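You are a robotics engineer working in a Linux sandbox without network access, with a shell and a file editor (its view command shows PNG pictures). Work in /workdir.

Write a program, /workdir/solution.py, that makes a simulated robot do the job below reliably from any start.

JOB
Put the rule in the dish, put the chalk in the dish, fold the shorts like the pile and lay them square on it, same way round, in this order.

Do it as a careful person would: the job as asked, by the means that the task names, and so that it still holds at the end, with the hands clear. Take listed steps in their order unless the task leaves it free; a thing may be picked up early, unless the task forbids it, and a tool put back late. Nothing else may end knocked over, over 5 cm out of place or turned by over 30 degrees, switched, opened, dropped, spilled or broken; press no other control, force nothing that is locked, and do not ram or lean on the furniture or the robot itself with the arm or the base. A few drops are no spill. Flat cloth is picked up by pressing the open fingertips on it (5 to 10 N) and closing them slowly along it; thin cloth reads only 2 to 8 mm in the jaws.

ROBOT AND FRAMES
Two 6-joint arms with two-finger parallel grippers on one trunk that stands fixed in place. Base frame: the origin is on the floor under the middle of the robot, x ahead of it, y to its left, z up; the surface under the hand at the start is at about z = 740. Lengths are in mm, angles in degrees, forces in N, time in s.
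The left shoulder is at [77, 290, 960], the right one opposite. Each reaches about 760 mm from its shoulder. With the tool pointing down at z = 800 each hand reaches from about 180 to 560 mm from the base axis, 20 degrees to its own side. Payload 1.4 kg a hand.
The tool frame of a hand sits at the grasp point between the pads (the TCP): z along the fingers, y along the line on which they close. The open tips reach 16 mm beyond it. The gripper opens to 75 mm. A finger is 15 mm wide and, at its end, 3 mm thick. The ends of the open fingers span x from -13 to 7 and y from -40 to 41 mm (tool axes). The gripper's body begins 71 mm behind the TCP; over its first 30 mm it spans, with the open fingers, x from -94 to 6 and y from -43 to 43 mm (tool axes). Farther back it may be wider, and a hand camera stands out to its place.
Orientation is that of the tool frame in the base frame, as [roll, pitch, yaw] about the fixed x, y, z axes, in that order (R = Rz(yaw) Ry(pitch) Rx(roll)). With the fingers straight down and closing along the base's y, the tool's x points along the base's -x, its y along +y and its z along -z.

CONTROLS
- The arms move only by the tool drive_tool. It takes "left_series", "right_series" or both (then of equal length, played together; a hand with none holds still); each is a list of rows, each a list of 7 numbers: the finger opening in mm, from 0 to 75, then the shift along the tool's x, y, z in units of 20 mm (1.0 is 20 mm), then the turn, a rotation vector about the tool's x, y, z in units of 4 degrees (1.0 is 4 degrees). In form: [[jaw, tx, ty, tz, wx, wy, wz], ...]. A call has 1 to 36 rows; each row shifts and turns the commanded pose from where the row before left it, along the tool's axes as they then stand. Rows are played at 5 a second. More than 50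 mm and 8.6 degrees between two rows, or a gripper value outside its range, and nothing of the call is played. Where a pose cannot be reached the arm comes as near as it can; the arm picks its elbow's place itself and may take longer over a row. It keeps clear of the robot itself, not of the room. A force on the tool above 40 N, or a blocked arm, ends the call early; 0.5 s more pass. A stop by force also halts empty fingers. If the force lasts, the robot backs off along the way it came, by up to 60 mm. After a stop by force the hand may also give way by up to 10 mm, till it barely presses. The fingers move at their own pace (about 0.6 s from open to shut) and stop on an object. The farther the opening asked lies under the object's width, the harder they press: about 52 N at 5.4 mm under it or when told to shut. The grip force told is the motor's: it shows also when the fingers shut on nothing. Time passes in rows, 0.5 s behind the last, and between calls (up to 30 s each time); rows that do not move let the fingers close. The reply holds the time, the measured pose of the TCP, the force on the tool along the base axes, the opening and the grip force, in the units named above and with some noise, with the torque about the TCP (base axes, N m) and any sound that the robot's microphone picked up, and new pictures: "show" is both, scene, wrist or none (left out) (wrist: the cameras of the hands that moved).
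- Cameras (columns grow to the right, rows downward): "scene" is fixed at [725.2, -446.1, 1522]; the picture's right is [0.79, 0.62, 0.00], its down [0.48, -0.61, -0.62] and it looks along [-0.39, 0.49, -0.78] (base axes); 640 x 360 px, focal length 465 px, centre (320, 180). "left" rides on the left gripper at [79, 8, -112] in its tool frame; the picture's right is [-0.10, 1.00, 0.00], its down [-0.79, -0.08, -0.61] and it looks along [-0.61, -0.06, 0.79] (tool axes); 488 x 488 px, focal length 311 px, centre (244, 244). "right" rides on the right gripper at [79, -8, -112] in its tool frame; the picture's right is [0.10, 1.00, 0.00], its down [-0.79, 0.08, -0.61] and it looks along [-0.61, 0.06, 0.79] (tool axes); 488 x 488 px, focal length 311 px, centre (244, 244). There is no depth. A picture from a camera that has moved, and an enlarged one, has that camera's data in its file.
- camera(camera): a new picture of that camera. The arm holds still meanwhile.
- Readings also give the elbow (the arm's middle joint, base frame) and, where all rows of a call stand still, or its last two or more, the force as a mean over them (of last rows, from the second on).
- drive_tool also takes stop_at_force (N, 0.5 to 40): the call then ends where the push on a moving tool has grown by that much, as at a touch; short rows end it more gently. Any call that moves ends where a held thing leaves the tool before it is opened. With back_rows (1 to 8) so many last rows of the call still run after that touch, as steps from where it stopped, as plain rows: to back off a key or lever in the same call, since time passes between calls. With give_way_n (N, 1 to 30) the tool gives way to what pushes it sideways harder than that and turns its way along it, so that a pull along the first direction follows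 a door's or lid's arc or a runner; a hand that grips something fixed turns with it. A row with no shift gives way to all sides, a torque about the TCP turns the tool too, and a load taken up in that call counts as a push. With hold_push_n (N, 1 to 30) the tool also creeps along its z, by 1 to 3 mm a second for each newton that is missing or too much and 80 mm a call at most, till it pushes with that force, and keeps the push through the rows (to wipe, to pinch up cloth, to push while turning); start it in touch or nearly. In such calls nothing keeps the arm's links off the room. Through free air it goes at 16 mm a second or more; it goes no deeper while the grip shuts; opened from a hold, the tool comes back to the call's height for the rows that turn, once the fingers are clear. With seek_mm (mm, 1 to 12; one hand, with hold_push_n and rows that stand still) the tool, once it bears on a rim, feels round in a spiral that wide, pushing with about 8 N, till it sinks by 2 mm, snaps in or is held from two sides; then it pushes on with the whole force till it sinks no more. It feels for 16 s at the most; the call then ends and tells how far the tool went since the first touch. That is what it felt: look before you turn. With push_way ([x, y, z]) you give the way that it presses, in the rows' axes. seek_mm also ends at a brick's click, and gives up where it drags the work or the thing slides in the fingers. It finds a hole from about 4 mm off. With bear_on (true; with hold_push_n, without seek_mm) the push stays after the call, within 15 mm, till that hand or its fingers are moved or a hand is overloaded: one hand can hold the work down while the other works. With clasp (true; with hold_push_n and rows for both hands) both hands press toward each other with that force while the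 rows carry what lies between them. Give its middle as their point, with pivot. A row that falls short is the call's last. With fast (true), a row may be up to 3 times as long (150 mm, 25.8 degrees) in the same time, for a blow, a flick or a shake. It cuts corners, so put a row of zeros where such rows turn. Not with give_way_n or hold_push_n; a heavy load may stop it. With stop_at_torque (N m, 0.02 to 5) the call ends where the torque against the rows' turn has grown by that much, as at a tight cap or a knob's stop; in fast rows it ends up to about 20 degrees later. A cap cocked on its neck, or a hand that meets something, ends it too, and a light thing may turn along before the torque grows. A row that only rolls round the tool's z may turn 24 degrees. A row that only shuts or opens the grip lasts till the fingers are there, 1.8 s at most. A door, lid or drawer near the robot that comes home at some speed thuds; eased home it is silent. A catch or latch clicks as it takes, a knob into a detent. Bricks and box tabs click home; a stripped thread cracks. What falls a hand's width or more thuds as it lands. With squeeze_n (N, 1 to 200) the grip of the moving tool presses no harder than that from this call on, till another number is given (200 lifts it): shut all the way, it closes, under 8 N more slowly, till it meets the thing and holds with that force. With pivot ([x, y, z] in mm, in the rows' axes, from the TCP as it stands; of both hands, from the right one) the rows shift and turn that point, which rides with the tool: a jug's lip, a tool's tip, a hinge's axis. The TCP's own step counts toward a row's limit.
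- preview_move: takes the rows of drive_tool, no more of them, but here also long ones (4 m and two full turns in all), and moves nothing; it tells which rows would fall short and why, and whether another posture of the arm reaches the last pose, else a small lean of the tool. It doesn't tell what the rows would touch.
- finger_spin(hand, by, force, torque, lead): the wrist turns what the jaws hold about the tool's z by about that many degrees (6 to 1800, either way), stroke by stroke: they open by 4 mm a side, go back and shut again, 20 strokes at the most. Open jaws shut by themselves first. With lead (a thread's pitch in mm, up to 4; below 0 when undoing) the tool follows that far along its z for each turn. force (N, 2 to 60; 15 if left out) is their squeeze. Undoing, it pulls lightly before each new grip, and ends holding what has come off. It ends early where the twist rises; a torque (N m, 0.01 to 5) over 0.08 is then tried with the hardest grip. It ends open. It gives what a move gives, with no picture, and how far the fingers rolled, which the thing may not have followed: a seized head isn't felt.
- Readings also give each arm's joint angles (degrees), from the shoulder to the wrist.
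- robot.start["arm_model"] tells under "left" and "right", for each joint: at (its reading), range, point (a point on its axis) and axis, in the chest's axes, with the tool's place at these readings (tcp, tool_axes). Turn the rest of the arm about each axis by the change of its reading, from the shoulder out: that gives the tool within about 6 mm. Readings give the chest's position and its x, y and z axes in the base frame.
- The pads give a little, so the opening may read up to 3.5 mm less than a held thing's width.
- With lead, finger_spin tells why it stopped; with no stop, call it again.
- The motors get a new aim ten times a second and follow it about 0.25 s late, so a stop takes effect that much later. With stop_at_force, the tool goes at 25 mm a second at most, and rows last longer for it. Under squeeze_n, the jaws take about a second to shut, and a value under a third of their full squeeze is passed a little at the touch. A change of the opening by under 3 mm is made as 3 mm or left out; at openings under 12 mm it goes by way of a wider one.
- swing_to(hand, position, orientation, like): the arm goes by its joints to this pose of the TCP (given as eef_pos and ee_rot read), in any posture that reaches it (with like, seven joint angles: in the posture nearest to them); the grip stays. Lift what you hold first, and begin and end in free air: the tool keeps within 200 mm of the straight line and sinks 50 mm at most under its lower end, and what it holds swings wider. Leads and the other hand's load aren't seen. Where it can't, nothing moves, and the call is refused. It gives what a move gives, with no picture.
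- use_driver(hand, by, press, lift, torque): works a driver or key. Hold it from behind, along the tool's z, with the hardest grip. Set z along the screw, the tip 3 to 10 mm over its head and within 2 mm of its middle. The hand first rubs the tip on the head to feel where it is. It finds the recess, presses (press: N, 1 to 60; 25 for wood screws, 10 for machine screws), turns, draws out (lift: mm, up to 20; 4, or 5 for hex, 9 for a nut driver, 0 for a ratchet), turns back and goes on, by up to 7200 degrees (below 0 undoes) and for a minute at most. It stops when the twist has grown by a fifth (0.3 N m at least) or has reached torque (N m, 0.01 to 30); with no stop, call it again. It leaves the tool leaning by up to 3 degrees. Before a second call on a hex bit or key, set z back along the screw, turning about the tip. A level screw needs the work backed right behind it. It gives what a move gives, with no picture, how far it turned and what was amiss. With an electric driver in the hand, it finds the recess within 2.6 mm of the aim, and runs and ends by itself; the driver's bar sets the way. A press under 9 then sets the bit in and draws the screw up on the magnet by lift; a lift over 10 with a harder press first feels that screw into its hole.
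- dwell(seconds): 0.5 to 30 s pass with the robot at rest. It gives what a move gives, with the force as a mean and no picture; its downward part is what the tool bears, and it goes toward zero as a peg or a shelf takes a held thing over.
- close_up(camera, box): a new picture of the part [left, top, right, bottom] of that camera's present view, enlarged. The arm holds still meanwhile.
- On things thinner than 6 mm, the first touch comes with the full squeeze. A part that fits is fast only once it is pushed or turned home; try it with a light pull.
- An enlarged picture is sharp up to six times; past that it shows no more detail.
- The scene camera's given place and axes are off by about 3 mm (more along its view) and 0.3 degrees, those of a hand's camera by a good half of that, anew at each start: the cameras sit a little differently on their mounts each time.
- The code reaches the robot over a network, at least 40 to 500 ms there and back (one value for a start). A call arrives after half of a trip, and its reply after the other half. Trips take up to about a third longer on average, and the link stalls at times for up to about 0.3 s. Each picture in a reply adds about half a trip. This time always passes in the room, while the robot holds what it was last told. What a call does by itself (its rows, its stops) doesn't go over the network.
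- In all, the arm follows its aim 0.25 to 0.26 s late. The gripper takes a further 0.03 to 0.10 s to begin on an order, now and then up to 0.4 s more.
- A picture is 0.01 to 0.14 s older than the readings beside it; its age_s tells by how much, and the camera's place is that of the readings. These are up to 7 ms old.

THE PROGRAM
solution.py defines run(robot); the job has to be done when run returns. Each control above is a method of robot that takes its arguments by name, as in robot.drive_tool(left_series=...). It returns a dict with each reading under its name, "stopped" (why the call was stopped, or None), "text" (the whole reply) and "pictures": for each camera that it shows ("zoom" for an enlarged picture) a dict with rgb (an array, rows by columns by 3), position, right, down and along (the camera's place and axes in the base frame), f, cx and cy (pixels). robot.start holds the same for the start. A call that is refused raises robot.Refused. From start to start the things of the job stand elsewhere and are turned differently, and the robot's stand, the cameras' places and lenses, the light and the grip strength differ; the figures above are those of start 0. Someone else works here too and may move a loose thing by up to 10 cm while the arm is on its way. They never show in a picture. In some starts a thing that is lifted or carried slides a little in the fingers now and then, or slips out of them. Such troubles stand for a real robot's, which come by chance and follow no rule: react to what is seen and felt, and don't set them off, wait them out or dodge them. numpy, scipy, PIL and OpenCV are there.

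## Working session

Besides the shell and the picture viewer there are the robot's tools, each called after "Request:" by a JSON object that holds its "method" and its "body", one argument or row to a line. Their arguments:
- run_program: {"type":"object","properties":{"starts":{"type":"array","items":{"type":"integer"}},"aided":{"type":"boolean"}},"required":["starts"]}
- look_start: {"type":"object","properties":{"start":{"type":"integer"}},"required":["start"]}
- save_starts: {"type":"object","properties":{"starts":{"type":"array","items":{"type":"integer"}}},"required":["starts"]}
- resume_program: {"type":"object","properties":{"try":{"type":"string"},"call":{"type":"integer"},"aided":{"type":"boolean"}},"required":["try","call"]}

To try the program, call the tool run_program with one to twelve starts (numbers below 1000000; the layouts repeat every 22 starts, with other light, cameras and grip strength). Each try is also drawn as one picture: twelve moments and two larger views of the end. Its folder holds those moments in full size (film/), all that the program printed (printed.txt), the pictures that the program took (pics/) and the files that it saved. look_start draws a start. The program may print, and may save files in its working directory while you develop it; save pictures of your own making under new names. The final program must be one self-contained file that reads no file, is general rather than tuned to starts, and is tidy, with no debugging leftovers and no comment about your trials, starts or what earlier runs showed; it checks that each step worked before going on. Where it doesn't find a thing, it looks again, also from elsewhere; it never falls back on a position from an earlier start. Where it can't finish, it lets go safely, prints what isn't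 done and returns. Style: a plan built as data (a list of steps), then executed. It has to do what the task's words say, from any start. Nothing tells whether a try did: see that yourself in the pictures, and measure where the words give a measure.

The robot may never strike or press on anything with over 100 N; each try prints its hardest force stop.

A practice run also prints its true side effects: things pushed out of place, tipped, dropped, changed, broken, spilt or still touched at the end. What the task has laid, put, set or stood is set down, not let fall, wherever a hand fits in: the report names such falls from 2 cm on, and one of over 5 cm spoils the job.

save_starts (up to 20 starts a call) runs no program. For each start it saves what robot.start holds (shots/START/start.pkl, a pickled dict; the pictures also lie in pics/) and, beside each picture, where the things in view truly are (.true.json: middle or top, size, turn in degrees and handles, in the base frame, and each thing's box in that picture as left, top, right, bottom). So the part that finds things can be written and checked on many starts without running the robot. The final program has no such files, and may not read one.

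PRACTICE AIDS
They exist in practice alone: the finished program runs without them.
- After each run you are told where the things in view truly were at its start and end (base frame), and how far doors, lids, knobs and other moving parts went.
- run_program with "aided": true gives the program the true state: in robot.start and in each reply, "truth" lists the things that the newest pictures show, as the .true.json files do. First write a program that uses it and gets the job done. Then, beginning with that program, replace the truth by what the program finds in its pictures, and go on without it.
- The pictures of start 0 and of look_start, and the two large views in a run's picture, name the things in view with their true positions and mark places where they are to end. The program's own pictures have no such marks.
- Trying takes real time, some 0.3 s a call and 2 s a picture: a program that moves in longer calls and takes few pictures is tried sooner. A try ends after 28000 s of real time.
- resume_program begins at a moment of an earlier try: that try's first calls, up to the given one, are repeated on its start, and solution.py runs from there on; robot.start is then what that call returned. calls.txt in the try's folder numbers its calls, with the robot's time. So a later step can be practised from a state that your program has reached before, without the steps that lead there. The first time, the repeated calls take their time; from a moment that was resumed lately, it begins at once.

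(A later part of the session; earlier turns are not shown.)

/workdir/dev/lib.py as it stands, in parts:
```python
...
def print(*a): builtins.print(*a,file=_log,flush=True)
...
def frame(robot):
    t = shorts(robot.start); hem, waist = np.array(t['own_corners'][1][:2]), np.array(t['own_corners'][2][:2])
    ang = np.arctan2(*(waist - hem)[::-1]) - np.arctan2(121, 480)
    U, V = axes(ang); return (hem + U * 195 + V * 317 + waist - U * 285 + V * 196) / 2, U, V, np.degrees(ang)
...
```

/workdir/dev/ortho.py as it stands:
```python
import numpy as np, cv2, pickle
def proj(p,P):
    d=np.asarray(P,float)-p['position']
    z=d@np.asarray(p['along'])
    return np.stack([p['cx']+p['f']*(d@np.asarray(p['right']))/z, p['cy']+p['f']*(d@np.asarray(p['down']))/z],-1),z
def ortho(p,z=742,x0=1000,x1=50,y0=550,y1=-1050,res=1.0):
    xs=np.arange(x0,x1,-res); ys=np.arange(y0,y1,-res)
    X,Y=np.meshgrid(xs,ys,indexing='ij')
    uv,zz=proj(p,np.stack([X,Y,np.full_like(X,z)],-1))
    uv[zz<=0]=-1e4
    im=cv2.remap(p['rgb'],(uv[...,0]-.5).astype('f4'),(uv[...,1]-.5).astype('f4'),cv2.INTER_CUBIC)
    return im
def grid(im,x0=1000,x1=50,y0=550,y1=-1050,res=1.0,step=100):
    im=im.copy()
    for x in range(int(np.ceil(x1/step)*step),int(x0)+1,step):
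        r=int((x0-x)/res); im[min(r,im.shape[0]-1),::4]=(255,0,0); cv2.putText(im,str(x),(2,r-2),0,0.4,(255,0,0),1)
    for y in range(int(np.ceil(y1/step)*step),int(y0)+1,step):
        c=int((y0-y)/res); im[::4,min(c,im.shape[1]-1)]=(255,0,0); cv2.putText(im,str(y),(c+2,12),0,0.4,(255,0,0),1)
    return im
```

View /workdir/view/s.png

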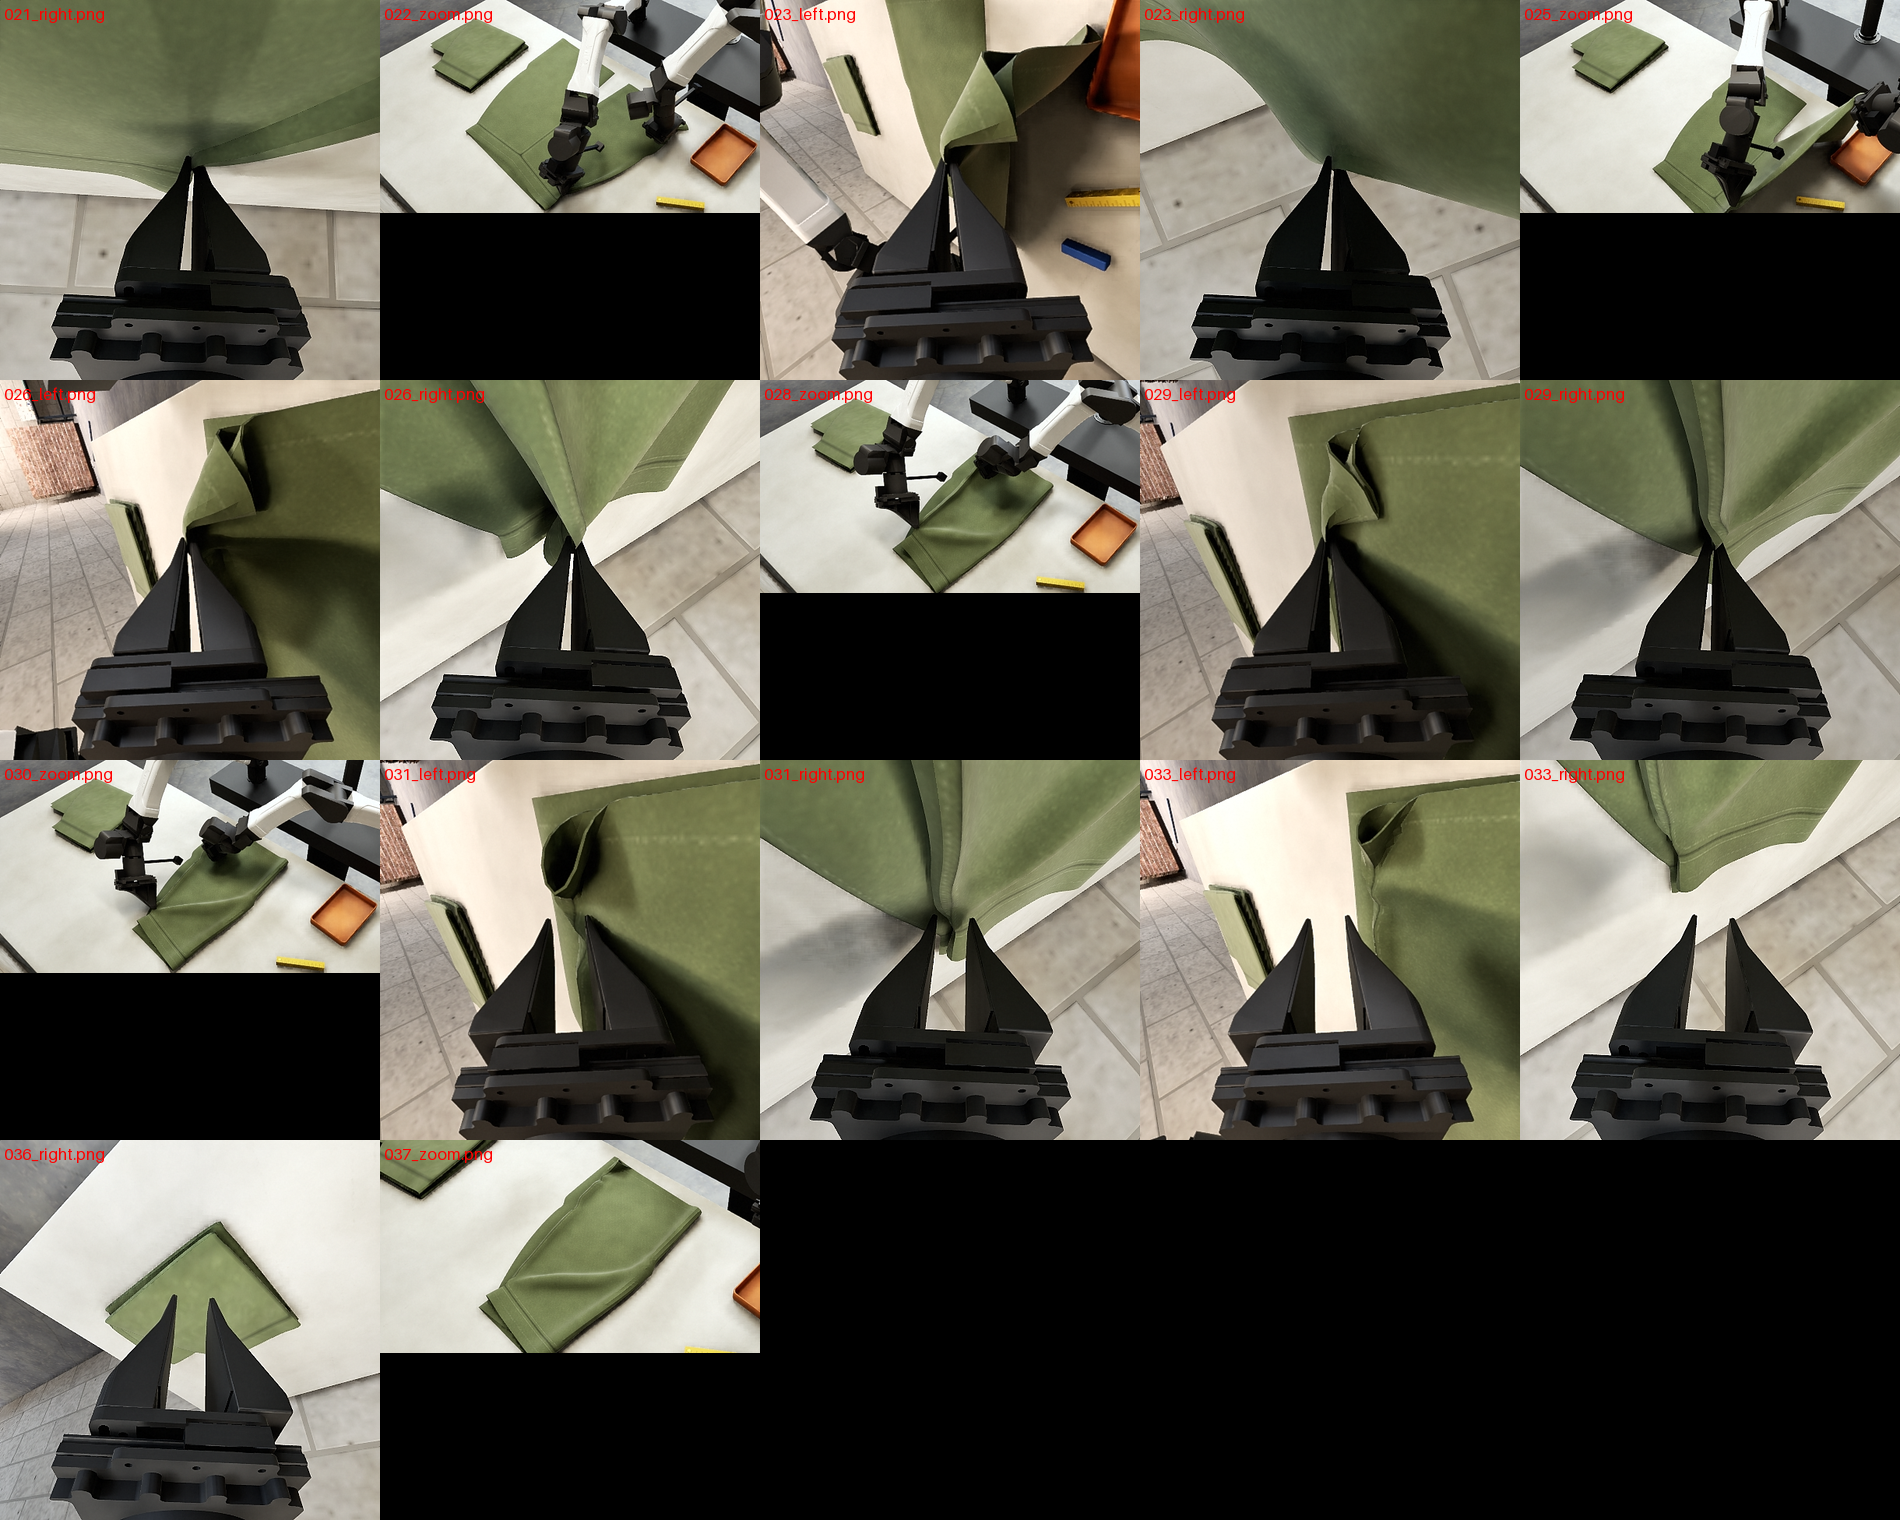

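```bash
cd /workdir; cat > /tmp/c.py <<'E'
import pickle,glob,numpy as np,cv2,sys
sys.path.insert(0,'dev')
from ortho import proj
np.set_printoptions(precision=2,suppress=True,linewidth=200)
ch=set()
for n in range(64):
    try: s=pickle.load(open(f'shots/{n}/start.pkl','rb'))
    except Exception as e: continue
    ch.add((tuple(np.round(s['chest position'])),tuple(np.round(s['arm_model']['left']['point'][0]))))
print(ch)
S={}
for n in range(22):
    L=pickle.load(open(glob.glob(f'runs/00[67]_start{n}/log.pkl')[0],'rb'))
    for cam in ('left','right','scene'):
        lv=[]
        for c in L:
            p=c[2].get('pictures',{}).get(cam)
            if p is None: continue
            o=cv2.GaussianBlur(p['rgb'].astype('f4'),(0,0),1.)
            v=o.min(-1); m=v>np.percentile(v,93); w=np.median(o[m],0); lv.append(w)
        lv=np.array(lv); print(n,cam,np.median(lv,0),lv[:,1].round(), (lv[:,0]/lv[:,1]).std().round(3)) if n<8 else None
        w=np.median(lv/lv[:,1:2],0)
        for c in L:
            p=c[2].get('pictures',{}).get(cam)
            if p is None: continue
            o=cv2.GaussianBlur(p['rgb'].astype('f4'),(0,0),1.)/w.astype('f4')
            h=cv2.cvtColor(o/255,cv2.COLOR_RGB2HSV)
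            m=(h[...,1]>.25)&(h[...,2]>.15)
            S.setdefault('all',[]).append(h[m][::7])
A=np.vstack(S['all'])
H,_,_=np.histogram2d(A[:,0],A[:,1],[np.arange(0,361,10),np.arange(.25,1.01,.075)])
for i,r in enumerate(H): print(i*10,(r/100).round().astype(int))
E
python3 /tmp/c.py
```

```text
{((np.float64(0.0), np.float64(-0.0), np.float64(960.0)), (np.float64(60.0), np.float64(300.0), np.float64(-41.0)))}
0 left [200.11 198.79 191.45] [190. 193. 200. 218. 205. 199. 194.] 0.001
0 right [229.69 241.94 244.04] [242. 255. 250. 236. 227. 255. 234.] 0.017
0 scene [208.26 203.09 195.83] [197. 203. 203. 203. 232. 231. 208.] 0.005
1 left [196.76 188.94 177.  ] [193. 186. 189. 195. 183. 178. 197.] 0.002
1 right [249.24 241.39 229.06] [254. 243. 255. 241. 234. 236. 230.] 0.015
1 scene [223.83 218.2  210.61] [214. 217. 218. 219. 217. 221. 220.] 0.001
2 left [201.5  194.18 185.26] [180. 171. 199. 198. 186. 194. 200.] 0.004
2 right [217.41 209.44 201.2 ] [212. 217. 219. 209. 203. 208. 208.] 0.006
2 scene [223.93 218.23 217.69] [217. 223. 212. 215. 231. 227. 218.] 0.004
3 left [239.35 241.53 244.54] [230. 240. 252. 242. 233. 255. 247.] 0.003
3 right [231.29 231.32 232.72] [235. 231. 223. 215. 237. 249. 231.] 0.002
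3 scene [229.21 219.26 213.  ] [217. 219. 220. 222. 216. 218. 222.] 0.001
4 left [224.48 216.19 207.54] [218. 216. 221. 213. 213. 207. 220.] 0.001
4 right [246.48 242.18 237.8 ] [230. 225. 254. 250. 242. 243. 240.] 0.006
4 scene [218.95 226.68 230.47] [224. 226. 227. 227. 229. 228. 234.] 0.001
5 left [206.69 207.52 211.38] [208. 215. 213. 204. 189. 205. 214.] 0.001
5 right [200.92 199.66 201.41] [183. 198. 202. 204. 207. 200. 188.] 0.002
5 scene [208.59 210.   210.55] [208. 208. 214. 221. 210. 210. 208.] 0.004
6 left [209.17 202.82 194.09] [203. 207. 191. 204. 226. 195. 201.] 0.001
6 right [212.12 213.24 209.81] [207. 219. 209. 213. 215. 219. 203.] 0.002
6 scene [215.85 204.02 189.26] [202. 204. 203. 204. 211. 211. 212.] 0.003
7 left [198.26 188.2  179.3 ] [190. 180. 176. 188. 184. 194. 191.] 0.002
7 right [189.57 176.46 170.72] [166. 183. 176. 180. 173. 181. 176.] 0.004
7 scene [191.7  189.34 187.62] [186. 189. 189. 200. 201. 199. 186.] 0.007
0 [ 1  0  0  0  0  0  0  0  2 50]
10 [ 25  27  35  33  71 260 293 217 227 173]
20 [ 103   47   41   93  647 1140  733  278   65    3]
30 [325  38  12  19  20   7   2   2   2   1]
40 [ 26  20  19  18  23  39 112 126  32   1]
50 [ 8  6  5  5 10 43 95  7  0  0]
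60 [ 65 375  44   0   0   0   0   0   0   0]
70 [5262 2861   40    1    0    0    0    0    0    0]
80 [16514   641     3     0     0     0     0     0     0     0]
90 [1107   10    0    0    0    0    0    0    0    0]
100 [3 1 0 0 0 0 0 0 0 0]
110 [0 0 0 0 0 0 0 0 0 0]
120 [0 0 0 0 0 0 0 0 0 0]
130 [0 0 0 0 0 0 0 0 0 0]
140 [0 0 0 0 0 0 0 0 0 0]
150 [0 0 0 0 0 0 0 0 0 0]
160 [0 0 0 0 0 0 0 0 0 0]
170 [0 0 0 0 0 0 0 0 0 0]
180 [0 0 0 0 0 0 0 0 0 0]
190 [0 0 0 0 0 0 0 0 0 0]
200 [1 0 0 0 0 0 0 0 0 0]
210 [214 120  13   0   1   2   0   0   0   0]
220 [224  38  12  12  16  54 111  40  10   1]
230 [13  1  0  0  0  0  0  0  0  0]
240 [0 0 0 0 0 0 0 0 0 0]
250 [0 0 0 0 0 0 0 0 0 0]
260 [0 0 0 0 0 0 0 0 0 0]
270 [0 0 0 0 0 0 0 0 0 0]
280 [0 0 0 0 0 0 0 0 0 0]
290 [0 0 0 0 0 0 0 0 0 0]
300 [0 0 0 0 0 0 0 0 0 0]
310 [0 0 0 0 0 0 0 0 0 0]
320 [0 0 0 0 0 0 0 0 0 0]
330 [0 0 0 0 0 0 0 0 0 0]
340 [0 0 0 0 0 0 0 0 0 0]
350 [0 0 0 0 0 0 0 0 0 0]
```

```bash
mkdir -p /workdir/src; cd /workdir; cat > src/a_head.py <<'E'
"""Puts the rule and the chalk in the dish, folds the shorts like the pile and lays them on it.

Lengths are in mm. Angles of hands and things are in degrees, joint angles in radians. All
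poses are true poses in the base frame: the arms' joint offsets are found first, from pictures.
"""
from collections import namedtuple

import cv2
import numpy as np
from scipy.ndimage import gaussian_filter1d
from scipy.optimize import brentq, minimize
from scipy.spatial import cKDTree
from scipy.spatial.transform import Rotation

TABLE = 740.                   # height of the table top
FINGER = 16.                   # how far the fingertips reach beyond the TCP
UP = np.array([0., 0., 1.])
SIDES = ('left', 'right')

Pose = namedtuple('Pose', 'tip axes jaw')
Thing = namedtuple('Thing', 'name hues length width height')

RULE = Thing('rule', (38, 62), 125., 16., 22.)
CHALK = Thing('chalk', (200, 245), 75., 22., 22.)
DISH = Thing('dish', (0, 34), 170., 120., 28.)
CLOTH_HUES = (62, 125)


class Failed(Exception):
    """A step that cannot be finished."""


# ---------------------------------------------------------------- geometry

def wrap(angle, full=360.):
    return (angle + full / 2) % full - full / 2


def heading(vector):
    return np.degrees(np.arctan2(vector[1], vector[0]))


def norm(vectors):
    return np.linalg.norm(vectors, axis=-1)


def raised(points, z):
    """Points of the plan at height z."""
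    points = np.asarray(points, float)
    return np.concatenate([points, np.broadcast_to(z, points.shape[:-1])[..., None]], -1)


def tool_axes(yaw, pitch=0., roll=0.):
    """Fingers down and closing across yaw; pitch leans the tips along yaw, roll to its left."""
    angles = np.stack(np.broadcast_arrays(yaw, roll, np.negative(pitch)), -1)
    return Rotation.from_euler('ZXY', angles, degrees=True).as_matrix() @ np.diag([-1., 1., -1.])


def chain(screws, amounts):
    """The rigid motion (turn, shift) of a chain of joints, and where its screws then lie."""
    turn, shift, moved = np.eye(3), np.zeros(3), []
    for screw, amount in zip(screws, amounts):
        axis, slide = screw[:3], screw[3:]
        moved.append(np.r_[turn @ axis, turn @ slide + np.cross(shift, turn @ axis)])
        step = Rotation.from_rotvec(axis * amount).as_matrix()
        shift = shift + turn @ ((np.eye(3) - step) @ np.cross(axis, slide) if axis.any() else slide * amount)
        turn = turn @ step
    return turn, shift, np.array(moved)


def free_screws(centre):
    """Three slides and three turns about a point."""
    return np.block([[np.zeros((3, 3)), np.eye(3)], [np.eye(3), np.cross(centre, np.eye(3))]])


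class Frame:
    """A place and a direction on the table: u runs along the direction, v to its left."""

    def __init__(self, origin, angle):
        self.origin, self.angle = np.array(origin, float), float(angle)
        self.u = np.array([np.cos(np.radians(angle)), np.sin(np.radians(angle))])
        self.v = np.array([-self.u[1], self.u[0]])
        self.axes = np.array([self.u, self.v])

    def world(self, points):
        return self.origin + np.asarray(points, float) @ self.axes

    def local(self, points):
        return (np.asarray(points, float)[..., :2] - self.origin) @ self.axes.T

    def moved(self, u=0., v=0., turn=0.):
        return Frame(self.world([u, v]), self.angle + turn)


E
cat > src/b_arm.py <<'E'
# ---------------------------------------------------------------- arms

class Arm:
    """Kinematics and state of one arm. Its joints truly stand at their readings plus error."""

    spread = np.radians([.8, 1., .8, 1.8, 1.6, 1.8])      # how large the errors usually are
    jitter = np.r_[[1.2] * 3, np.radians([.3] * 3)]       # what varies from pose to pose
    hull = np.array([[106, y, -138] for y in (-25, 25)] + [[-44, y, -216] for y in (-45, 45)]
                    + [[x, y, -87] for x in (-94, 6) for y in (-43, 43)], float)

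    def __init__(self, start, side):
        model = start['arm_model'][side]
        real = norm(model['axis']) > .5
        chest = UP * round(start['chest position'][2])
        axis = np.array(model['axis'])[real]
        axis /= norm(axis)[:, None]
        point = np.array(model['point'])[real] + chest
        self.side, self.error = side, np.zeros(6)
        self.limits = np.radians(model['range'])[real]
        self.screws = np.c_[axis, np.cross(point, axis)]
        self.home_joints = np.radians(model['at'])[real]
        self.home_axes = Rotation.from_matrix(np.transpose(model['tool_axes'])).as_matrix()
        self.home_tip = model['tcp'] + chest + FINGER * self.home_axes[:, 2]

        wrist = point[5] + axis[5] * (axis[5] @ (point[4] - point[5]))
        self.wrist = self.home_axes.T @ (wrist - self.home_tip)
        self.base = point[0, :2]
        self.shoulder = norm(point[1, :2] - self.base), point[1, 2]
        self.links = norm(np.diff([point[1], point[2], point[3], wrist], axis=0))
        fingers = self.home_axes[:, 2]
        self.senses = np.sign([axis[0, 2], 1, 1, 1, axis[4] @ np.cross(fingers, axis[1]), axis[5] @ fingers])
        self.zeros = np.zeros(6)
        self.zeros = self.home_joints - self.inverse(self.home_tip, self.home_axes)[0]
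        self.read(start)

    def read(self, reply):
        axes = Rotation.from_euler('xyz', reply[self.side + '_ee_rot'], degrees=True).as_matrix()
        self.joints = self.inverse(reply[self.side + '_eef_pos'] + FINGER * axes[:, 2], axes)[0]
        self.width = reply[self.side + '_gripper_width']
        self.load = reply[self.side + '_ft_force'][2]

    def forward(self, joints):
        turn, shift, _ = chain(self.screws, joints - self.home_joints)
        return turn @ self.home_tip + shift, turn @ self.home_axes

    def inverse(self, tip, axes):
        """Joint angles for (stacked) poses, and how many mm of stretch the arm has left."""
        wrist = tip + axes @ self.wrist
        swivel = np.arctan2(wrist[..., 1] - self.base[1], wrist[..., 0] - self.base[0])
        out = np.stack([np.cos(swivel), np.sin(swivel), 0 * swivel], -1)
        fingers = axes[..., 2]
        pitch = np.arctan2((fingers * out).sum(-1), -fingers[..., 2])
        swing = np.arcsin(np.clip((fingers * np.cross(UP, out)).sum(-1), -1, 1))
        hinge = out * np.cos(pitch)[..., None] + UP * np.sin(pitch)[..., None]
        roll = np.arctan2((axes[..., 1] * hinge).sum(-1), -(axes[..., 0] * hinge).sum(-1))
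        upper, fore, hand = self.links
        ahead = norm(wrist[..., :2] - self.base) - self.shoulder[0] - hand * np.sin(pitch)
        above = wrist[..., 2] - self.shoulder[1] + hand * np.cos(pitch)
        span = np.hypot(ahead, above)
        elbow = np.arccos(np.clip((span ** 2 - upper ** 2 - fore ** 2) / (2 * upper * fore), -1, 1))
        lean = np.arctan2(ahead, above) - np.arctan2(fore * np.sin(elbow), upper + fore * np.cos(elbow))
        joints = np.stack([swivel, lean, elbow, np.pi - pitch - lean - elbow, swing, roll], -1)
        return wrap(joints * self.senses + self.zeros, 2 * np.pi), upper + fore - span

    def solve(self, tip, axes):
        """The readings at which the hand truly has this pose, and the room (mm or degrees) to a limit."""
        joints, stretch = self.inverse(tip, axes)
        joints = joints - self.error
        room = np.degrees(np.minimum(joints - self.limits[:, 0], self.limits[:, 1] - joints))
        return joints, np.minimum(room.min(-1), stretch)

    def true(self):
        return self.forward(self.joints + self.error)

    def lean(self, tip, yaw, pitch=0., roll=0., level=1., room=8., floor=TABLE + 18):
        """The pitch and roll nearest to the given ones with which the hand gets to tip, or None.

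        level is how much more the roll counts than the pitch; the hand's body stays above floor.
        """
        pitches, rolls = (grid.ravel() for grid in np.meshgrid(pitch + np.arange(-60, 61, 2.),
                                                               roll + np.arange(-60, 61, 2.)))
        axes = tool_axes(yaw, pitches, rolls)
        fits = (self.solve(tip, axes)[1] > room) & (tip[2] + (axes[:, 2] @ self.hull.T).min(1) > floor)
        best = np.where(fits, (pitches - pitch) ** 2 + level * (rolls - roll) ** 2, np.inf).argmin()
        return (pitches[best], rolls[best]) if fits.any() else None

    def reach(self, tip, yaw, pitch=0., roll=0., jaw=None, **terms):
        """A pose at tip that leans as nearly as asked."""
        tip = np.asarray(tip, float)
        lean = self.lean(tip, yaw, pitch, roll, **terms)
        if lean is None:
            raise Failed(f'the {self.side} hand cannot reach {tip.round()}')
        return Pose(tip, tool_axes(yaw, *lean), jaw)

    def between(self, first, last, count, by_joints):
        """The joint readings along a way in count equal parts, both ends included."""
        parts = np.linspace(0, 1, count + 1)[:, None]
        if by_joints:
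            return self.solve(*first[:2])[0] * (1 - parts) + self.solve(*last[:2])[0] * parts
        turn = Rotation.from_matrix(first.axes.T @ last.axes).as_rotvec()
        axes = first.axes @ Rotation.from_rotvec(turn * parts).as_matrix()
        return self.solve(first.tip * (1 - parts) + last.tip * parts, axes)[0]

    def steps(self, way):
        """The shifts (mm) and turns (degrees) of the TCP, in its own axes, along joint readings."""
        tips, axes = map(np.array, zip(*map(self.forward, way)))
        shifts = np.einsum('nji,nj->ni', axes[:-1], np.diff(tips - FINGER * axes[..., 2], axis=0))
        return shifts, Rotation.from_matrix(axes[:-1].transpose(0, 2, 1) @ axes[1:]).as_rotvec(degrees=True)


E
cat > src/c_vision.py <<'E'
# ---------------------------------------------------------------- pictures

Rim = namedtuple('Rim', 'points normals slopes blur')
Box = namedtuple('Box', 'frame length width')


class FixedCamera:
    """The scene camera: its error is a small shift and turn."""

    spread = np.r_[[3.] * 3, np.radians([.3] * 3)]
    jitter = spread / 100

    def __init__(self):
        self.error = np.zeros(6)


class Sight:
    """A picture, sorted into cloth, bare table and bright colours, with its camera's true place."""

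    def __init__(self, picture, holder):
        self.holder, self.slack = holder, np.zeros(6)
        self.focal, self.centre = picture['f'], np.array([picture['cx'], picture['cy']])
        self.read_place = np.array(picture['position'])
        self.read_axes = np.c_[picture['right'], picture['down'], picture['along']]
        self.screws = free_screws(self.read_place)
        if isinstance(holder, Arm):
            self.screws = np.r_[chain(holder.screws, holder.joints - holder.home_joints)[2], self.screws]
        else:
            self.screws = np.r_[self.screws, self.screws]
        self.correct()

        image = cv2.GaussianBlur(picture['rgb'].astype(np.float32), (0, 0), .9)
        pale = image.min(-1)
        white = np.median(image[pale >= np.percentile(pale, 94)], axis=0)
        if white.min() < .8 * white.max():
            white = np.full(3, 210, np.float32)
        self.hue, self.saturation, self.value = cv2.split(cv2.cvtColor(image / white, cv2.COLOR_RGB2HSV))
        self.cloth = self.coloured(CLOTH_HUES, .16, .08) & (self.saturation < .7)
        self.bare = (self.saturation < .2) & (self.value > .36) & ~self.cloth

    def correct(self):
        turn, shift, _ = chain(self.screws, np.r_[self.holder.error, self.slack])
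        self.place, self.axes = turn @ self.read_place + shift, turn @ self.read_axes

    def coloured(self, hues, saturation=.42, value=.15):
        mask = (self.hue >= hues[0]) & (self.hue < hues[1]) & (self.saturation > saturation) & (self.value > value)
        return cv2.morphologyEx(mask.astype(np.uint8), cv2.MORPH_OPEN, np.ones((3, 3))) > 0

    def ground(self, pixels, z):
        """Where the rays through these pixels meet the level z."""
        rays = raised((pixels + .5 - self.centre) / self.focal, 1.) @ self.axes.T
        return self.place[:2] + rays[..., :2] * (z - self.place[2]) / np.minimum(rays[..., 2:], -.01)

    def pixels(self, points):
        seen = (points - self.place) @ self.axes
        return self.centre - .5 + self.focal * seen[..., :2] / np.maximum(seen[..., 2:], 1.)

    @staticmethod
    def at(mask, pixels):
        column, row = np.moveaxis(np.round(pixels).astype(int), -1, 0)
        inside = (row >= 0) & (row < mask.shape[0]) & (column >= 0) & (column < mask.shape[1])
        return inside & mask[row * inside, column * inside]

    def rim(self, z, doubt=2.5, radius=3.):
        """Where cloth borders on the bare table, for rounded edges at height z, give or take doubt."""
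        pixels, outward = [np.zeros((0, 2))], [np.zeros((0, 2))]
        for contour in cv2.findContours(self.cloth.astype(np.uint8), cv2.RETR_LIST, cv2.CHAIN_APPROX_NONE)[0]:
            if len(contour) > 60:
                line = gaussian_filter1d(contour[:, 0].astype(float), 2.5, axis=0, mode='wrap')
                normal = (np.roll(line, -2, 0) - np.roll(line, 2, 0))[:, ::-1] * [-1, 1]
                normal /= norm(normal)[:, None] + 1e-9
                clear = self.at(self.bare, line + 4 * normal) | self.at(self.bare, line + 7 * normal)
                pixels.append((line + .5 * normal)[clear][::3])
                outward.append(normal[clear][::3])
        pixels, outward = np.vstack(pixels), np.vstack(outward)
        points = self.ground(pixels, z)
        normals = (self.ground(pixels + outward[:, ::-1] * [-1, 1], z) - points)[:, ::-1] * [-1, 1]
        normals /= norm(normals)[:, None] + 1e-9
        grain = ((self.ground(pixels + outward, z) - points) * normals).sum(1)
        normals *= np.sign(grain)[:, None]
        slopes = ((points - self.place[:2]) * normals).sum(1) / (self.place[2] - z)
        points = points - normals * (radius * (np.hypot(1, slopes) - 1))[:, None]
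        blur = np.sqrt(1 + (.6 * grain) ** 2 + (doubt * slopes) ** 2)
        good = (np.abs(slopes) < 2.5) & (np.abs(grain) < 6)
        return Rim(points[good], normals[good], slopes[good], blur[good])

    def box(self, thing, z=TABLE):
        """The footprint of a thing that stands at height z, if the picture shows all of it."""
        mask = cv2.morphologyEx(self.coloured(thing.hues).astype(np.uint8), cv2.MORPH_CLOSE, np.ones((5, 5)))
        for contour in sorted(cv2.findContours(mask, cv2.RETR_EXTERNAL, cv2.CHAIN_APPROX_SIMPLE)[0],
                              key=cv2.contourArea, reverse=True)[:3]:
            hull = cv2.convexHull(contour)[:, 0]
            low, high = (self.ground(hull, level).astype(np.float32) for level in (z, z + thing.height))
            area, shared = cv2.intersectConvexConvex(low, high)
            if area > 0:
                middle, (length, width), angle = cv2.minAreaRect(shared)
                if length < width:
                    length, width, angle = width, length, angle + 90
                if abs(length / thing.length - 1) < .12 and abs(width - thing.width) < 7 + thing.width / 20:
                    return Box(Frame(middle, wrap(angle, 180)), length, width)
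        return None


def pairs(rim, points, normals, gate):
    """For each point of a rim, the nearest given point that faces the same way, and whether it is near."""
    distance, nearest = cKDTree(np.c_[points, normals * gate * 1.5]).query(np.c_[rim.points, rim.normals * gate * 1.5])
    return nearest, distance < gate + 6


def calibrate(sights, within=None, gates=(50, 40, 30, 20, 12, 8, 5, 5)):
    """Finds the errors of arms and scene camera that make all sights agree on the cloth's outline."""
    holders = list(dict.fromkeys(sight.holder for sight in sights))
    parts = [holder.error for holder in holders] + [sight.slack for sight in sights]
    spread = np.concatenate([holder.spread for holder in holders] + [sight.holder.jitter for sight in sights])
    for gate in gates:
        views = []
        for index, sight in enumerate(sights):
            rim = sight.rim(TABLE + 4)
            if within is not None:
                rim = Rim(*(part[within(rim.points)] for part in rim))
            if len(rim.points) > 10:
                plane = raised(rim.normals, rim.slopes)
                effect = np.c_[np.cross(raised(rim.points, TABLE + 4), plane), plane] @ sight.screws.T
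                effects = np.zeros((len(plane), len(parts), 6))
                effects[:, holders.index(sight.holder)] = effect[:, :6]
                effects[:, len(holders) + index] = effect[:, 6:]
                views.append((rim, effects.reshape(len(plane), -1)))
        matrix, pull = np.diag(spread ** -2), -np.concatenate(parts) / spread ** 2
        for index, (rim, effects) in enumerate(views):
            for other, other_effects in views[:index]:
                nearest, near = pairs(rim, other.points, other.normals, gate)
                misses = ((rim.points - other.points[nearest]) * rim.normals).sum(1)
                noise = rim.blur ** 2 + other.blur[nearest] ** 2
                weights = near / (noise + misses ** 2 * noise / (noise + gate ** 2 / 9)) / (3 * len(views))
                rows = effects - other_effects[nearest]
                matrix += rows.T @ (rows * weights[:, None])
                pull -= rows.T @ (misses * weights)
        for part, change in zip(parts, np.linalg.solve(matrix, pull).reshape(-1, 6)):
            part += change
        for sight in sights:
            sight.correct()
    return matrix


E
cat > /tmp/t.py <<'E'
import pickle,glob,sys,time
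exec(''.join(open(f).read() for f in sorted(glob.glob('src/[abc]_*.py'))))
np.set_printoptions(precision=1,suppress=True,linewidth=200)
OUT=np.load('dev/outline.npy').astype(float)
def load(n):
    L=pickle.load(open(glob.glob(f'runs/00[67]_start{n}/log.pkl')[0],'rb'))
    arms={s:Arm(L[0][2],s) for s in SIDES}; scene=FixedCamera(); S=[]; T={}
    for name,kw,r in L:
        for t in r.get('truth',[]): T.setdefault(t['name'],t)
        for cam,p in r.get('pictures',{}).items():
            if cam in arms: arms[cam].read(r); S.append(Sight(p,arms[cam]))
            elif cam=='zoom': S.append(Sight(p,scene))
    return L,arms,scene,S,T
if __name__=='__main__':
  for n in range(22):
    L,arms,scene,S,T=load(n)
    a=arms['right']; r=L[-5][2]; a.read(r); tip,R=a.forward(a.joints)
    assert norm(tip-FINGER*R[:,2]-r['right_eef_pos'])<.5, tip-FINGER*R[:,2]-r['right_eef_pos']
    sh=np.array(T['work shorts']['centre'][:2])-[468,-260]
    t=time.time(); calibrate(S)
    e0=[np.degrees(a.error).copy() for a in arms.values()]
    tree=cKDTree(OUT+sh); calibrate(S,lambda p:tree.query(p)[0]<15,(8,5,5))
    print(n,round(time.time()-t,1),*e0,'|',*[np.degrees(a.error)-e for a,e in zip(arms.values(),e0)],scene.error[:3])
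    out=[]
    for th in (RULE,CHALK,DISH):
        E=[]
        for s in S:
            if s.holder is arms['left']:
                s.slack[:]=0; s.correct(); b=s.box(th)
                if b: E.append([*(b.frame.origin-T[th.name]['centre'][:2]),wrap(b.frame.angle-T[th.name]['yaw'],180),b.length,b.width])
        out.append(f'{th.name} {len(E)} {np.mean(E,0) if E else 0} sd {np.std(E,0)[:3] if E else 0}')
    print('    ',*out)
E
python3 /tmp/t.py
```

```text
0 0.6 [-0.1 -0.3 -0.1  0.2 -0.3 -1.3] [-0.5  0.1 -0.2  0.9 -0.2  1. ] | [ 0. -0. -0.  0. -0.  0.] [ 0. -0. -0.  0.  0.  0.] [-0.9  0.5  0.2]
     rule 4 [ -1.9   1.   -0.2 123.7  15. ] sd [1.6 0.8 0.3] chalk 2 [-0.2  0.1 -0.6 67.7 19.3] sd [0.4 0.  0.2] dish 5 [ -2.7   1.2  89.7 169.2 119.7] sd [0.8 0.9 0.1]
1 0.5 [-0.8  1.   0.4  1.5  0.5 -0. ] [ 0.3 -0.1 -0.2  1.2  1.  -0.8] | [-0. -0. -0.  0.  0. -0.] [-0.  -0.1  0.   0.   0.   0. ] [-1.4  1.   0.3]
     rule 4 [-12.    5.7   1.6 121.6  16. ] sd [1.4 4.6 0.4] chalk 1 [-12.6   2.2   0.3  68.8  18.4] sd [0. 0. 0.] dish 4 [-10.1   5.4 -88.9 167.8 118.2] sd [0.8 3.  0.2]
2 0.5 [-1.  -0.1  0.4  0.6 -1.5  0.6] [-0.6  0.3  0.   0.3 -2.1 -3.5] | [ 0.  0. -0. -0. -0.  0.] [-0. -0.  0. -0.  0.  0.] [-2.   0.3 -0.5]
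     rule 4 [ -4.5   1.3  -0.  119.3  16.8] sd [1.8 3.3 0.4] chalk 1 [-5.   0.9  0.5 71.3 15.9] sd [0. 0. 0.] dish 3 [ -3.2   1.3 -89.4 164.7 119.4] sd [2.5 0.7 0.2]
3 0.4 [-1.1 -0.4  0.6  2.  -0.8  3.1] [-1.1 -0.1 -0.1  1.8 -0.5  2.2] | [-0.  0.  0.  0. -0.  0.] [ 0.2  0.   0.  -0.1  0.1 -0. ] [-0.7 -0.2 -0.2]
     rule 3 [ -9.9   0.5   1.  119.8  14.9] sd [2.3 1.1 0.2] chalk 2 [-7.4  2.8  0.2 69.6 20.3] sd [1.4 1.1 0.1] dish 4 [ -9.9   0.4  -0.1 169.6 119.8] sd [ 2.4  0.8 89.8]
4 0.4 [-1.   0.3  0.5  1.5 -0.4  2.3] [ 0.  -0.1 -0.1  0.4 -0.2 -1.9] | [ 0. -0. -0.  0. -0.  0.] [ 0. -0.  0. -0.  0.  0.] [-1.  -0.   0.3]
     rule 4 [ -8.7   3.1   0.7 119.7  15.5] sd [2.7 0.3 0.1] chalk 2 [-7.5  4.5  0.5 68.6 19.3] sd [1.8 1.  0.3] dish 4 [ -7.9   1.9  -0.  166.8 119.6] sd [ 0.3  2.6 89.9]
5 0.4 [-0.9 -0.8 -0.3 -2.3 -2.6  4.5] [-0.3 -0.2 -0.5 -0.9  0.2 -1.9] | [ 0.  0. -0. -0. -0.  0.] [-0. -0.  0. -0.  0.  0.] [ 1.8  1.6 -1.3]
     rule 4 [  7.7  -3.1  -0.1 123.5  15.4] sd [2.4 1.  0.1] chalk 4 [10.5 -3.4 -0.5 70.3 17.8] sd [0.7 1.3 0.4] dish 4 [  9.7  -4.9   0.2 166.7 119.8] sd [ 4.3  1.7 89.7]
6 0.4 [-1.7  0.6  0.1  1.3 -0.6  2.4] [ 0.2 -0.   0.2 -1.8 -1.9 -2.4] | [-0. -0. -0.  0.  0.  0.] [ 0.1 -0.1  0.  -0.   0.1  0. ] [-0.2  4.2  0.2]
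     rule 2 [ -5.2   6.5   1.6 122.3  16.3] sd [1.6 0.5 0.1] chalk 0 0 sd 0 dish 3 [ -6.2   4.8 -88.7 168.9 119.6] sd [0.9 0.6 0.2]
7 0.4 [-1.4  0.4  0.5  2.  -0.6  0.9] [-0.7 -0.3 -0.4  2.  -2.5 -0.7] | [-0.  0. -0. -0. -0.  0.] [ 0.1  0.  -0.  -0.1  0.1 -0. ] [-1.9  0.7  0.5]
     rule 2 [ -9.1   5.6   1.  120.3  15.3] sd [0.  0.3 0.1] chalk 3 [-7.5  5.9  0.4 70.1 16.9] sd [1.4 1.4 0.2] dish 4 [ -7.3   0.8 -89.  166.5 119.8] sd [3.6 1.4 0.4]
8 0.5 [ 0.1 -0.3  0.2 -1.2 -0.8  1. ] [-0.3 -0.  -0.3  2.3  1.6  1.6] | [ 0.  0. -0.  0.  0.  0.] [ 0.1 -0.1  0.  -0.   0.1  0. ] [-0.5 -1.4  0. ]
     rule 3 [  0.1  -5.4  -0.9 124.5  16.2] sd [1.1 0.1 0.3] chalk 2 [-1.8 -8.1 -0.  67.3 15.7] sd [0.7 0.3 0.2] dish 4 [  0.   -2.3  89.1 166.4 120.9] sd [2.9 1.8 0.2]
9 0.4 [ 0.7 -1.1  0.4 -0.  -1.1  1.3] [-1.5  0.4 -0.4  6.5 -0.5  2.5] | [-0.   0.2 -0.1 -0.1 -0.1  0. ] [-0.1 -0.1  0.1 -0.   0.2  0.1] [-3.4 -3.   1.5]
     rule 2 [ -2.5  -5.3  -0.5 125.7  16.4] sd [0.7 1.  0. ] chalk 4 [-3.3 -7.1 -1.5 72.6 17.7] sd [3.5 2.  0.3] dish 2 [ -7.1  -6.1  89.1 169.3 120.9] sd [0.1 0.4 0.2]
10 0.4 [-0.6  0.1  0.1  0.3 -1.  -0.2] [-0.7 -0.2 -0.3  0.6 -1.   0.2] | [ 0. -0. -0.  0. -0.  0.] [ 0.  -0.  -0.   0.   0.1  0. ] [ 0.1  1.2 -1.5]
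     rule 2 [ -2.1  -0.3   0.2 123.7  16.1] sd [1.5 1.2 0.1] chalk 2 [-0.6  1.7  0.8 68.  17.8] sd [1.1 1.8 0.2] dish 3 [ -1.2  -0.6 -89.1 169.7 120.9] sd [0.7 0.9 0.1]
11 0.3 [-0.5 -0.4  0.3  0.5 -0.7  2.5] [-0.8  0.2 -0.1  4.1 -1.6 -3.6] | [ 0.1  0.1 -0.1 -0.1  0.   0.1] [ 0.1  0.1 -0.1 -0.2  0.2 -0. ] [-1.6 -1.1  0.2]
     rule 3 [ -7.4  -6.3  -1.  123.9  16.1] sd [1.6 2.6 0.1] chalk 4 [-5.2 -2.8 -0.9 70.1 21.3] sd [0.4 1.2 0.3] dish 4 [ -6.9  -5.1  88.9 172.6 121.6] sd [3.1 2.7 0.2]
12 0.3 [-1.4  0.2  0.6  3.  -1.6  1.3] [-0.5  0.1 -0.1  3.4 -1.2 -1.8] | [ 0.  -0.  -0.1  0.1 -0.1  0.1] [ 0.   0.  -0.  -0.1  0.2  0. ] [-2.8 -0.2  1.6]
     rule 4 [-13.3   3.9   1.2 121.1  17.8] sd [2.5 2.2 0.1] chalk 1 [-9.1  0.7  1.2 72.  17. ] sd [0. 0. 0.] dish 4 [-14.6  -0.7 -89.5 169.4 122.1] sd [0.9 0.8 0.2]
13 0.5 [-0.7  1.   0.4  1.8 -1.1  2. ] [-0.4  0.2  0.2  2.8 -1.1 -0.3] | [ 0. -0. -0. -0.  0.  0.] [ 0.1 -0.1  0.  -0.   0.1  0.1] [-3.9 -0.1 -1. ]
     rule 4 [-13.2  -1.9   0.3 123.1  15.6] sd [0.9 0.7 0.3] chalk 2 [-14.9  -3.5   0.1  67.2  17.2] sd [1.1 0.4 0.6] dish 5 [-12.5  -1.2  18.  168.9 119.2] sd [ 0.4  2.1 88. ]
14 0.3 [-0.8  0.4  0.3  1.3  0.9 -1.1] [-0.3 -0.3 -0.6 -2.7 -0.2  0.6] | [-0. -0.  0.  0. -0.  0.] [-0. -0.  0. -0.  0. -0.] [ 2.   0.8 -0.2]
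     rule 2 [ -2.    7.    1.9 125.9  15.7] sd [0.5 0.9 0.1] chalk 1 [-1.4  6.1  1.6 74.5 19. ] sd [0. 0. 0.] dish 4 [ -4.6   1.9 -88.8 170.5 120.7] sd [0.8 1.  0.1]
15 0.5 [ 0.5 -0.  -0.2 -0.   1.2 -3.4] [-0.8  0.1 -0.3  1.7 -0.5  2.9] | [-0. -0.  0.  0. -0.  0.] [ 0.3  0.  -0.  -0.1  0.2  0. ] [-1.5  0.5 -0. ]
     rule 4 [ -2.2   1.    0.5 123.1  15.3] sd [0.7 1.4 0.4] chalk 5 [-0.5 -0.1  0.5 68.9 19.8] sd [2.4 1.1 0.3] dish 3 [ -1.6   1.3  89.8 170.3 119.9] sd [1.2 0.8 0. ]
16 0.4 [ 0.7 -0.   0.2 -0.1  1.6 -2.5] [-0.7  0.1 -0.6  3.4  0.9 -1. ] | [-0.  -0.1  0.   0.1 -0.1  0. ] [ 0.1 -0.1  0.1 -0.   0.   0. ] [-2.3  1.3  0.7]
     rule 3 [ -4.   -3.8  -0.  118.5  15.2] sd [2.8 2.3 1. ] chalk 2 [-2.8 -3.3  0.  67.6 18.2] sd [0.9 0.5 0.2] dish 4 [ -4.2  -2.9 -89.6 168.3 118.1] sd [1.4 1.8 0.3]
17 0.4 [-0.6  0.3  0.3  1.4  0.2  1.7] [-0.1 -0.3 -0.5  1.4  2.8  2.8] | [ 0. -0.  0.  0.  0. -0.] [ 0.1  0.   0.  -0.   0.  -0. ] [-0.8  0.1  0.1]
     rule 3 [ -4.6   2.5   0.4 119.9  15.6] sd [0.3 4.7 0.9] chalk 4 [-7.2  0.2  0.9 72.4 16.4] sd [3.2 2.8 0.4] dish 4 [ -6.6  -1.6 -89.4 169.1 121.1] sd [1.3 1.1 0.3]
18 0.5 [-0.2 -0.6  0.4  0.1 -1.7 -3.2] [-0.6  0.2 -0.5  3.6 -0.2  0.1] | [ 0.1 -0.1 -0.   0.   0.1  0.1] [ 0.1 -0.1 -0.1  0.1  0.2 -0.1] [-0.8 -2.  -1.3]
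     rule 5 [ -4.7   1.1  -0.4 121.8  16.2] sd [3.2 0.5 0.5] chalk 2 [-5.7 -1.   0.3 68.4 18.8] sd [2.3 2.2 0.1] dish 4 [ -3.6   2.4 -89.7 165.9 121.5] sd [3.4 0.9 0.1]
19 0.3 [ 0.2 -0.6 -0.3 -2.3  0.  -0. ] [-0.6 -0.3 -0.5  1.3 -1.1 -0.1] | [-0.1  0.2 -0.  -0.2  0.1  0. ] [ 0.2 -0.  -0.   0.   0.1  0.1] [ 0.1 -0.9  0.6]
     rule 2 [  7.7   1.3   0.8 122.8  14.8] sd [2.8 1.  0. ] chalk 1 [ 7.2  2.4 -0.4 66.5 17.9] sd [0. 0. 0.] dish 2 [ 12.1  -1.  -88.9 163.2 117.1] sd [2.5 1.8 0.7]
20 0.5 [-0.1  0.1  0.1  1.8  0.1 -1.5] [ 0.6 -0.2 -0.3  1.2  3.5 -0. ] | [-0. -0.  0. -0. -0. -0.] [-0.1 -0.   0.   0.  -0.  -0. ] [-0.4 -0.7  0.4]
     rule 4 [ -8.4  -1.4   0.2 123.3  14.3] sd [1.4 0.9 0.4] chalk 1 [-6.8 -2.4  0.7 71.4 16.7] sd [0. 0. 0.] dish 4 [ -8.3  -0.6 -89.8 170.2 119. ] sd [2.2 1.  0.1]
21 0.5 [-1.   0.7  0.4  0.8 -0.  -2.5] [-0.2  0.  -0.  -3.7 -1.   0.8] | [ 0. -0.  0. -0. -0. -0.] [-0.  -0.   0.   0.   0.1  0. ] [ 1.8  1.7 -0.3]
     rule 3 [ -3.9   6.    1.4 123.1  14.9] sd [1.4 1.  0.4] chalk 3 [-5.   7.6  1.7 69.2 16.4] sd [0.3 2.2 0.1] dish 3 [ -3.4   5.2 -89.2 167.6 118.2] sd [0.6 1.1 0. ]
```

```bash
cd /workdir; time python3 dev/t3.py
```

```text
0 [-0.16  1.2  -0.81  0.93  0.17  1.71] [-1.78  1.62 -0.13] 1.89 1.05 tip [ 0.1 -0.1 -3.9] [1.  2.7 2.5]
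1 [ 0.51  1.23 -1.01  1.18  1.41  0.16] [-1.67  1.04 -0.01] 2.69 1.05 tip [ 0.2 -0.1 -3. ] [1.  2.5 2.4]
2 [-0.53  0.13  0.57 -0.32 -2.03 -2.65] [-0.07  0.48  1.5 ] 1.8 0.95 tip [-0.5  0.7 -3.5] [1.9 1.3 1.1]
3 [-0.29  1.36 -0.89  1.59 -0.36  2.75] [-2.64  0.53 -0.36] 2.28 1.1 tip [-1.3  1.5 -4.4] [1.9 4.  2.8]
4 [-0.02  0.19  0.38 -0.28 -0.05 -1.56] [-1.78  0.45  1.25] 2.39 1.1 tip [-0.1 -0.4 -2.8] [1.3 1.6 1.7]
5 [ 0.06 -1.4   0.87 -1.28  0.3  -1.84] [ 1.67 -1.17  0.8 ] 1.7 1.2 tip [ 0.4 -2.4  4.3] [0.8 1.9 2.1]
6 [-0.48 -1.08  1.42 -2.38 -1.86 -2.28] [ 1.87 -1.14  1.53] 2.09 1.22 tip [ 3.  -0.7  0.1] [2.  3.2 2. ]
7 [-0.82  0.47 -0.02  1.18 -2.47 -0.28] [-0.16 -0.58  0.35] 2.11 0.94 tip [-3.1  2.5 -2.8] [2.2 3.4 1.9]
8 [ 0.43  1.06 -0.77  1.34  1.79  1.71] [-3.   -1.15 -1.34] 2.39 1.0 tip [-2.  -0.3 -2.9] [2.5 2.2 0.9]
9 [ 2.62  1.45 -0.38  3.54  1.75  4.62] [-2.16  1.21 -1.35] 2.57 1.17 tip [-7.3 14.8 -6.8] [8.3 7.6 3.8]
10 [-0.29  0.5  -0.63  0.58 -0.46  0.91] [-0.93  2.5  -0.07] 2.02 1.05 tip [ 0.5  0.1 -0.3] [0.6 1.9 1.6]
11 [ 0.69  2.36 -1.07  3.22 -1.2  -2.22] [-1.36  1.   -1.06] 2.73 1.01 tip [-4.6  8.3 -9.7] [4.8 5.5 5.6]
12 [ 0.45  1.57 -0.74  2.92 -0.56  0.03] [-0.72 -0.29 -0.96] 2.72 1.0 tip [-5.7  6.4 -6.2] [3.7 5.  3.5]
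13 [-0.72  2.09 -0.68  1.71 -1.23 -0.68] [-5.42 -2.46 -0.52] 2.27 1.02 tip [-3.6 -0.1 -9.9] [1.6 3.6 3.6]
14 [-1.17 -0.5   0.11 -2.87 -0.62 -0.41] [-0.82 -0.22  0.13] 1.81 0.92 tip [ 7.8 -8.4  2. ] [4.4 5.3 3.1]
15 [-0.19  0.54 -0.27  1.13 -0.06  3.63] [-0.39  2.15  0.63] 2.65 1.07 tip [-2.   2.  -1.9] [2.2 4.1 1.8]
16 [ 0.74  2.06 -1.29  2.71  1.29 -0.26] [-4.86  1.02 -1.37] 3.29 1.07 tip [-3.4  2.5 -6.9] [1.8 5.3 3.5]
17 [ 1.01 -0.24 -0.15  0.77  2.85  2.91] [-1.3  -0.01 -0.52] 2.04 0.83 tip [-1.6  0.5  2.4] [1.5 2.7 1.7]
18 [-0.35  1.69 -1.12  2.75  0.09  0.25] [-3.53 -0.23 -1.61] 2.72 1.12 tip [-5.3  0.  -5.1] [2.7 4.8 2.3]
19 [ 0.11  1.36 -0.48  0.93 -0.53  1.16] [-2.2   1.43 -0.46] 2.48 0.87 tip [ 0.1  2.7 -6.5] [2.4 2.9 2.6]
20 [ 1.39 -0.03 -0.02  0.59  3.63  0.5 ] [-1.88  1.3   0.07] 2.59 1.02 tip [-1.2 -0.3  0.6] [1.1 3.5 2.6]
21 [-0.84 -0.35  0.71 -3.67 -0.87  0.97] [-2.96  0.36  0.56] 2.33 1.17 tip [ 9.4 -4.9 -1.7] [3.6 6.5 2.3]
mean [ 0.1   0.71 -0.29  0.74  0.04  0.42] sd [0.84 1.01 0.71 1.88 1.51 1.9 ]
[[ 0.    0.02  0.03 -0.07  0.46 -0.24]
 [ 0.02  0.04 -0.13 -0.1   0.01  0.04]
 [ 0.1  -0.02  0.05  0.09 -0.19  0.05]
 [ 0.13 -0.04  0.04  0.09 -0.13  0.08]
 [-0.1  -0.03 -0.07  0.02 -0.2   0.07]
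 [-0.14  0.15  0.04 -0.    0.05  0.01]]
[[0.22 0.14 0.14 0.14 0.18 0.26]
 [0.14 0.18 0.09 0.14 0.15 0.19]
 [0.21 0.21 0.1  0.23 0.23 0.2 ]
 [0.18 0.15 0.06 0.12 0.14 0.19]
 [0.19 0.16 0.11 0.18 0.14 0.17]
 [0.23 0.2  0.11 0.15 0.25 0.23]]
[[-0.85 -1.57 -2.5 ]
 [-0.62  0.7  -0.9 ]
 [ 0.35  3.17 -2.64]
 [-0.59  3.9  -3.47]
 [-1.98  0.74 -4.07]
 [-1.82 -0.33 -5.25]] [[5.85 2.93 2.33]
 [5.15 3.24 1.83]
 [2.68 7.75 3.06]
 [2.96 7.85 4.98]
 [5.58 5.08 6.36]
 [5.32 5.24 5.38]]
real	0m8.047s
user	0m14.663s
sys	0m0.274s
```

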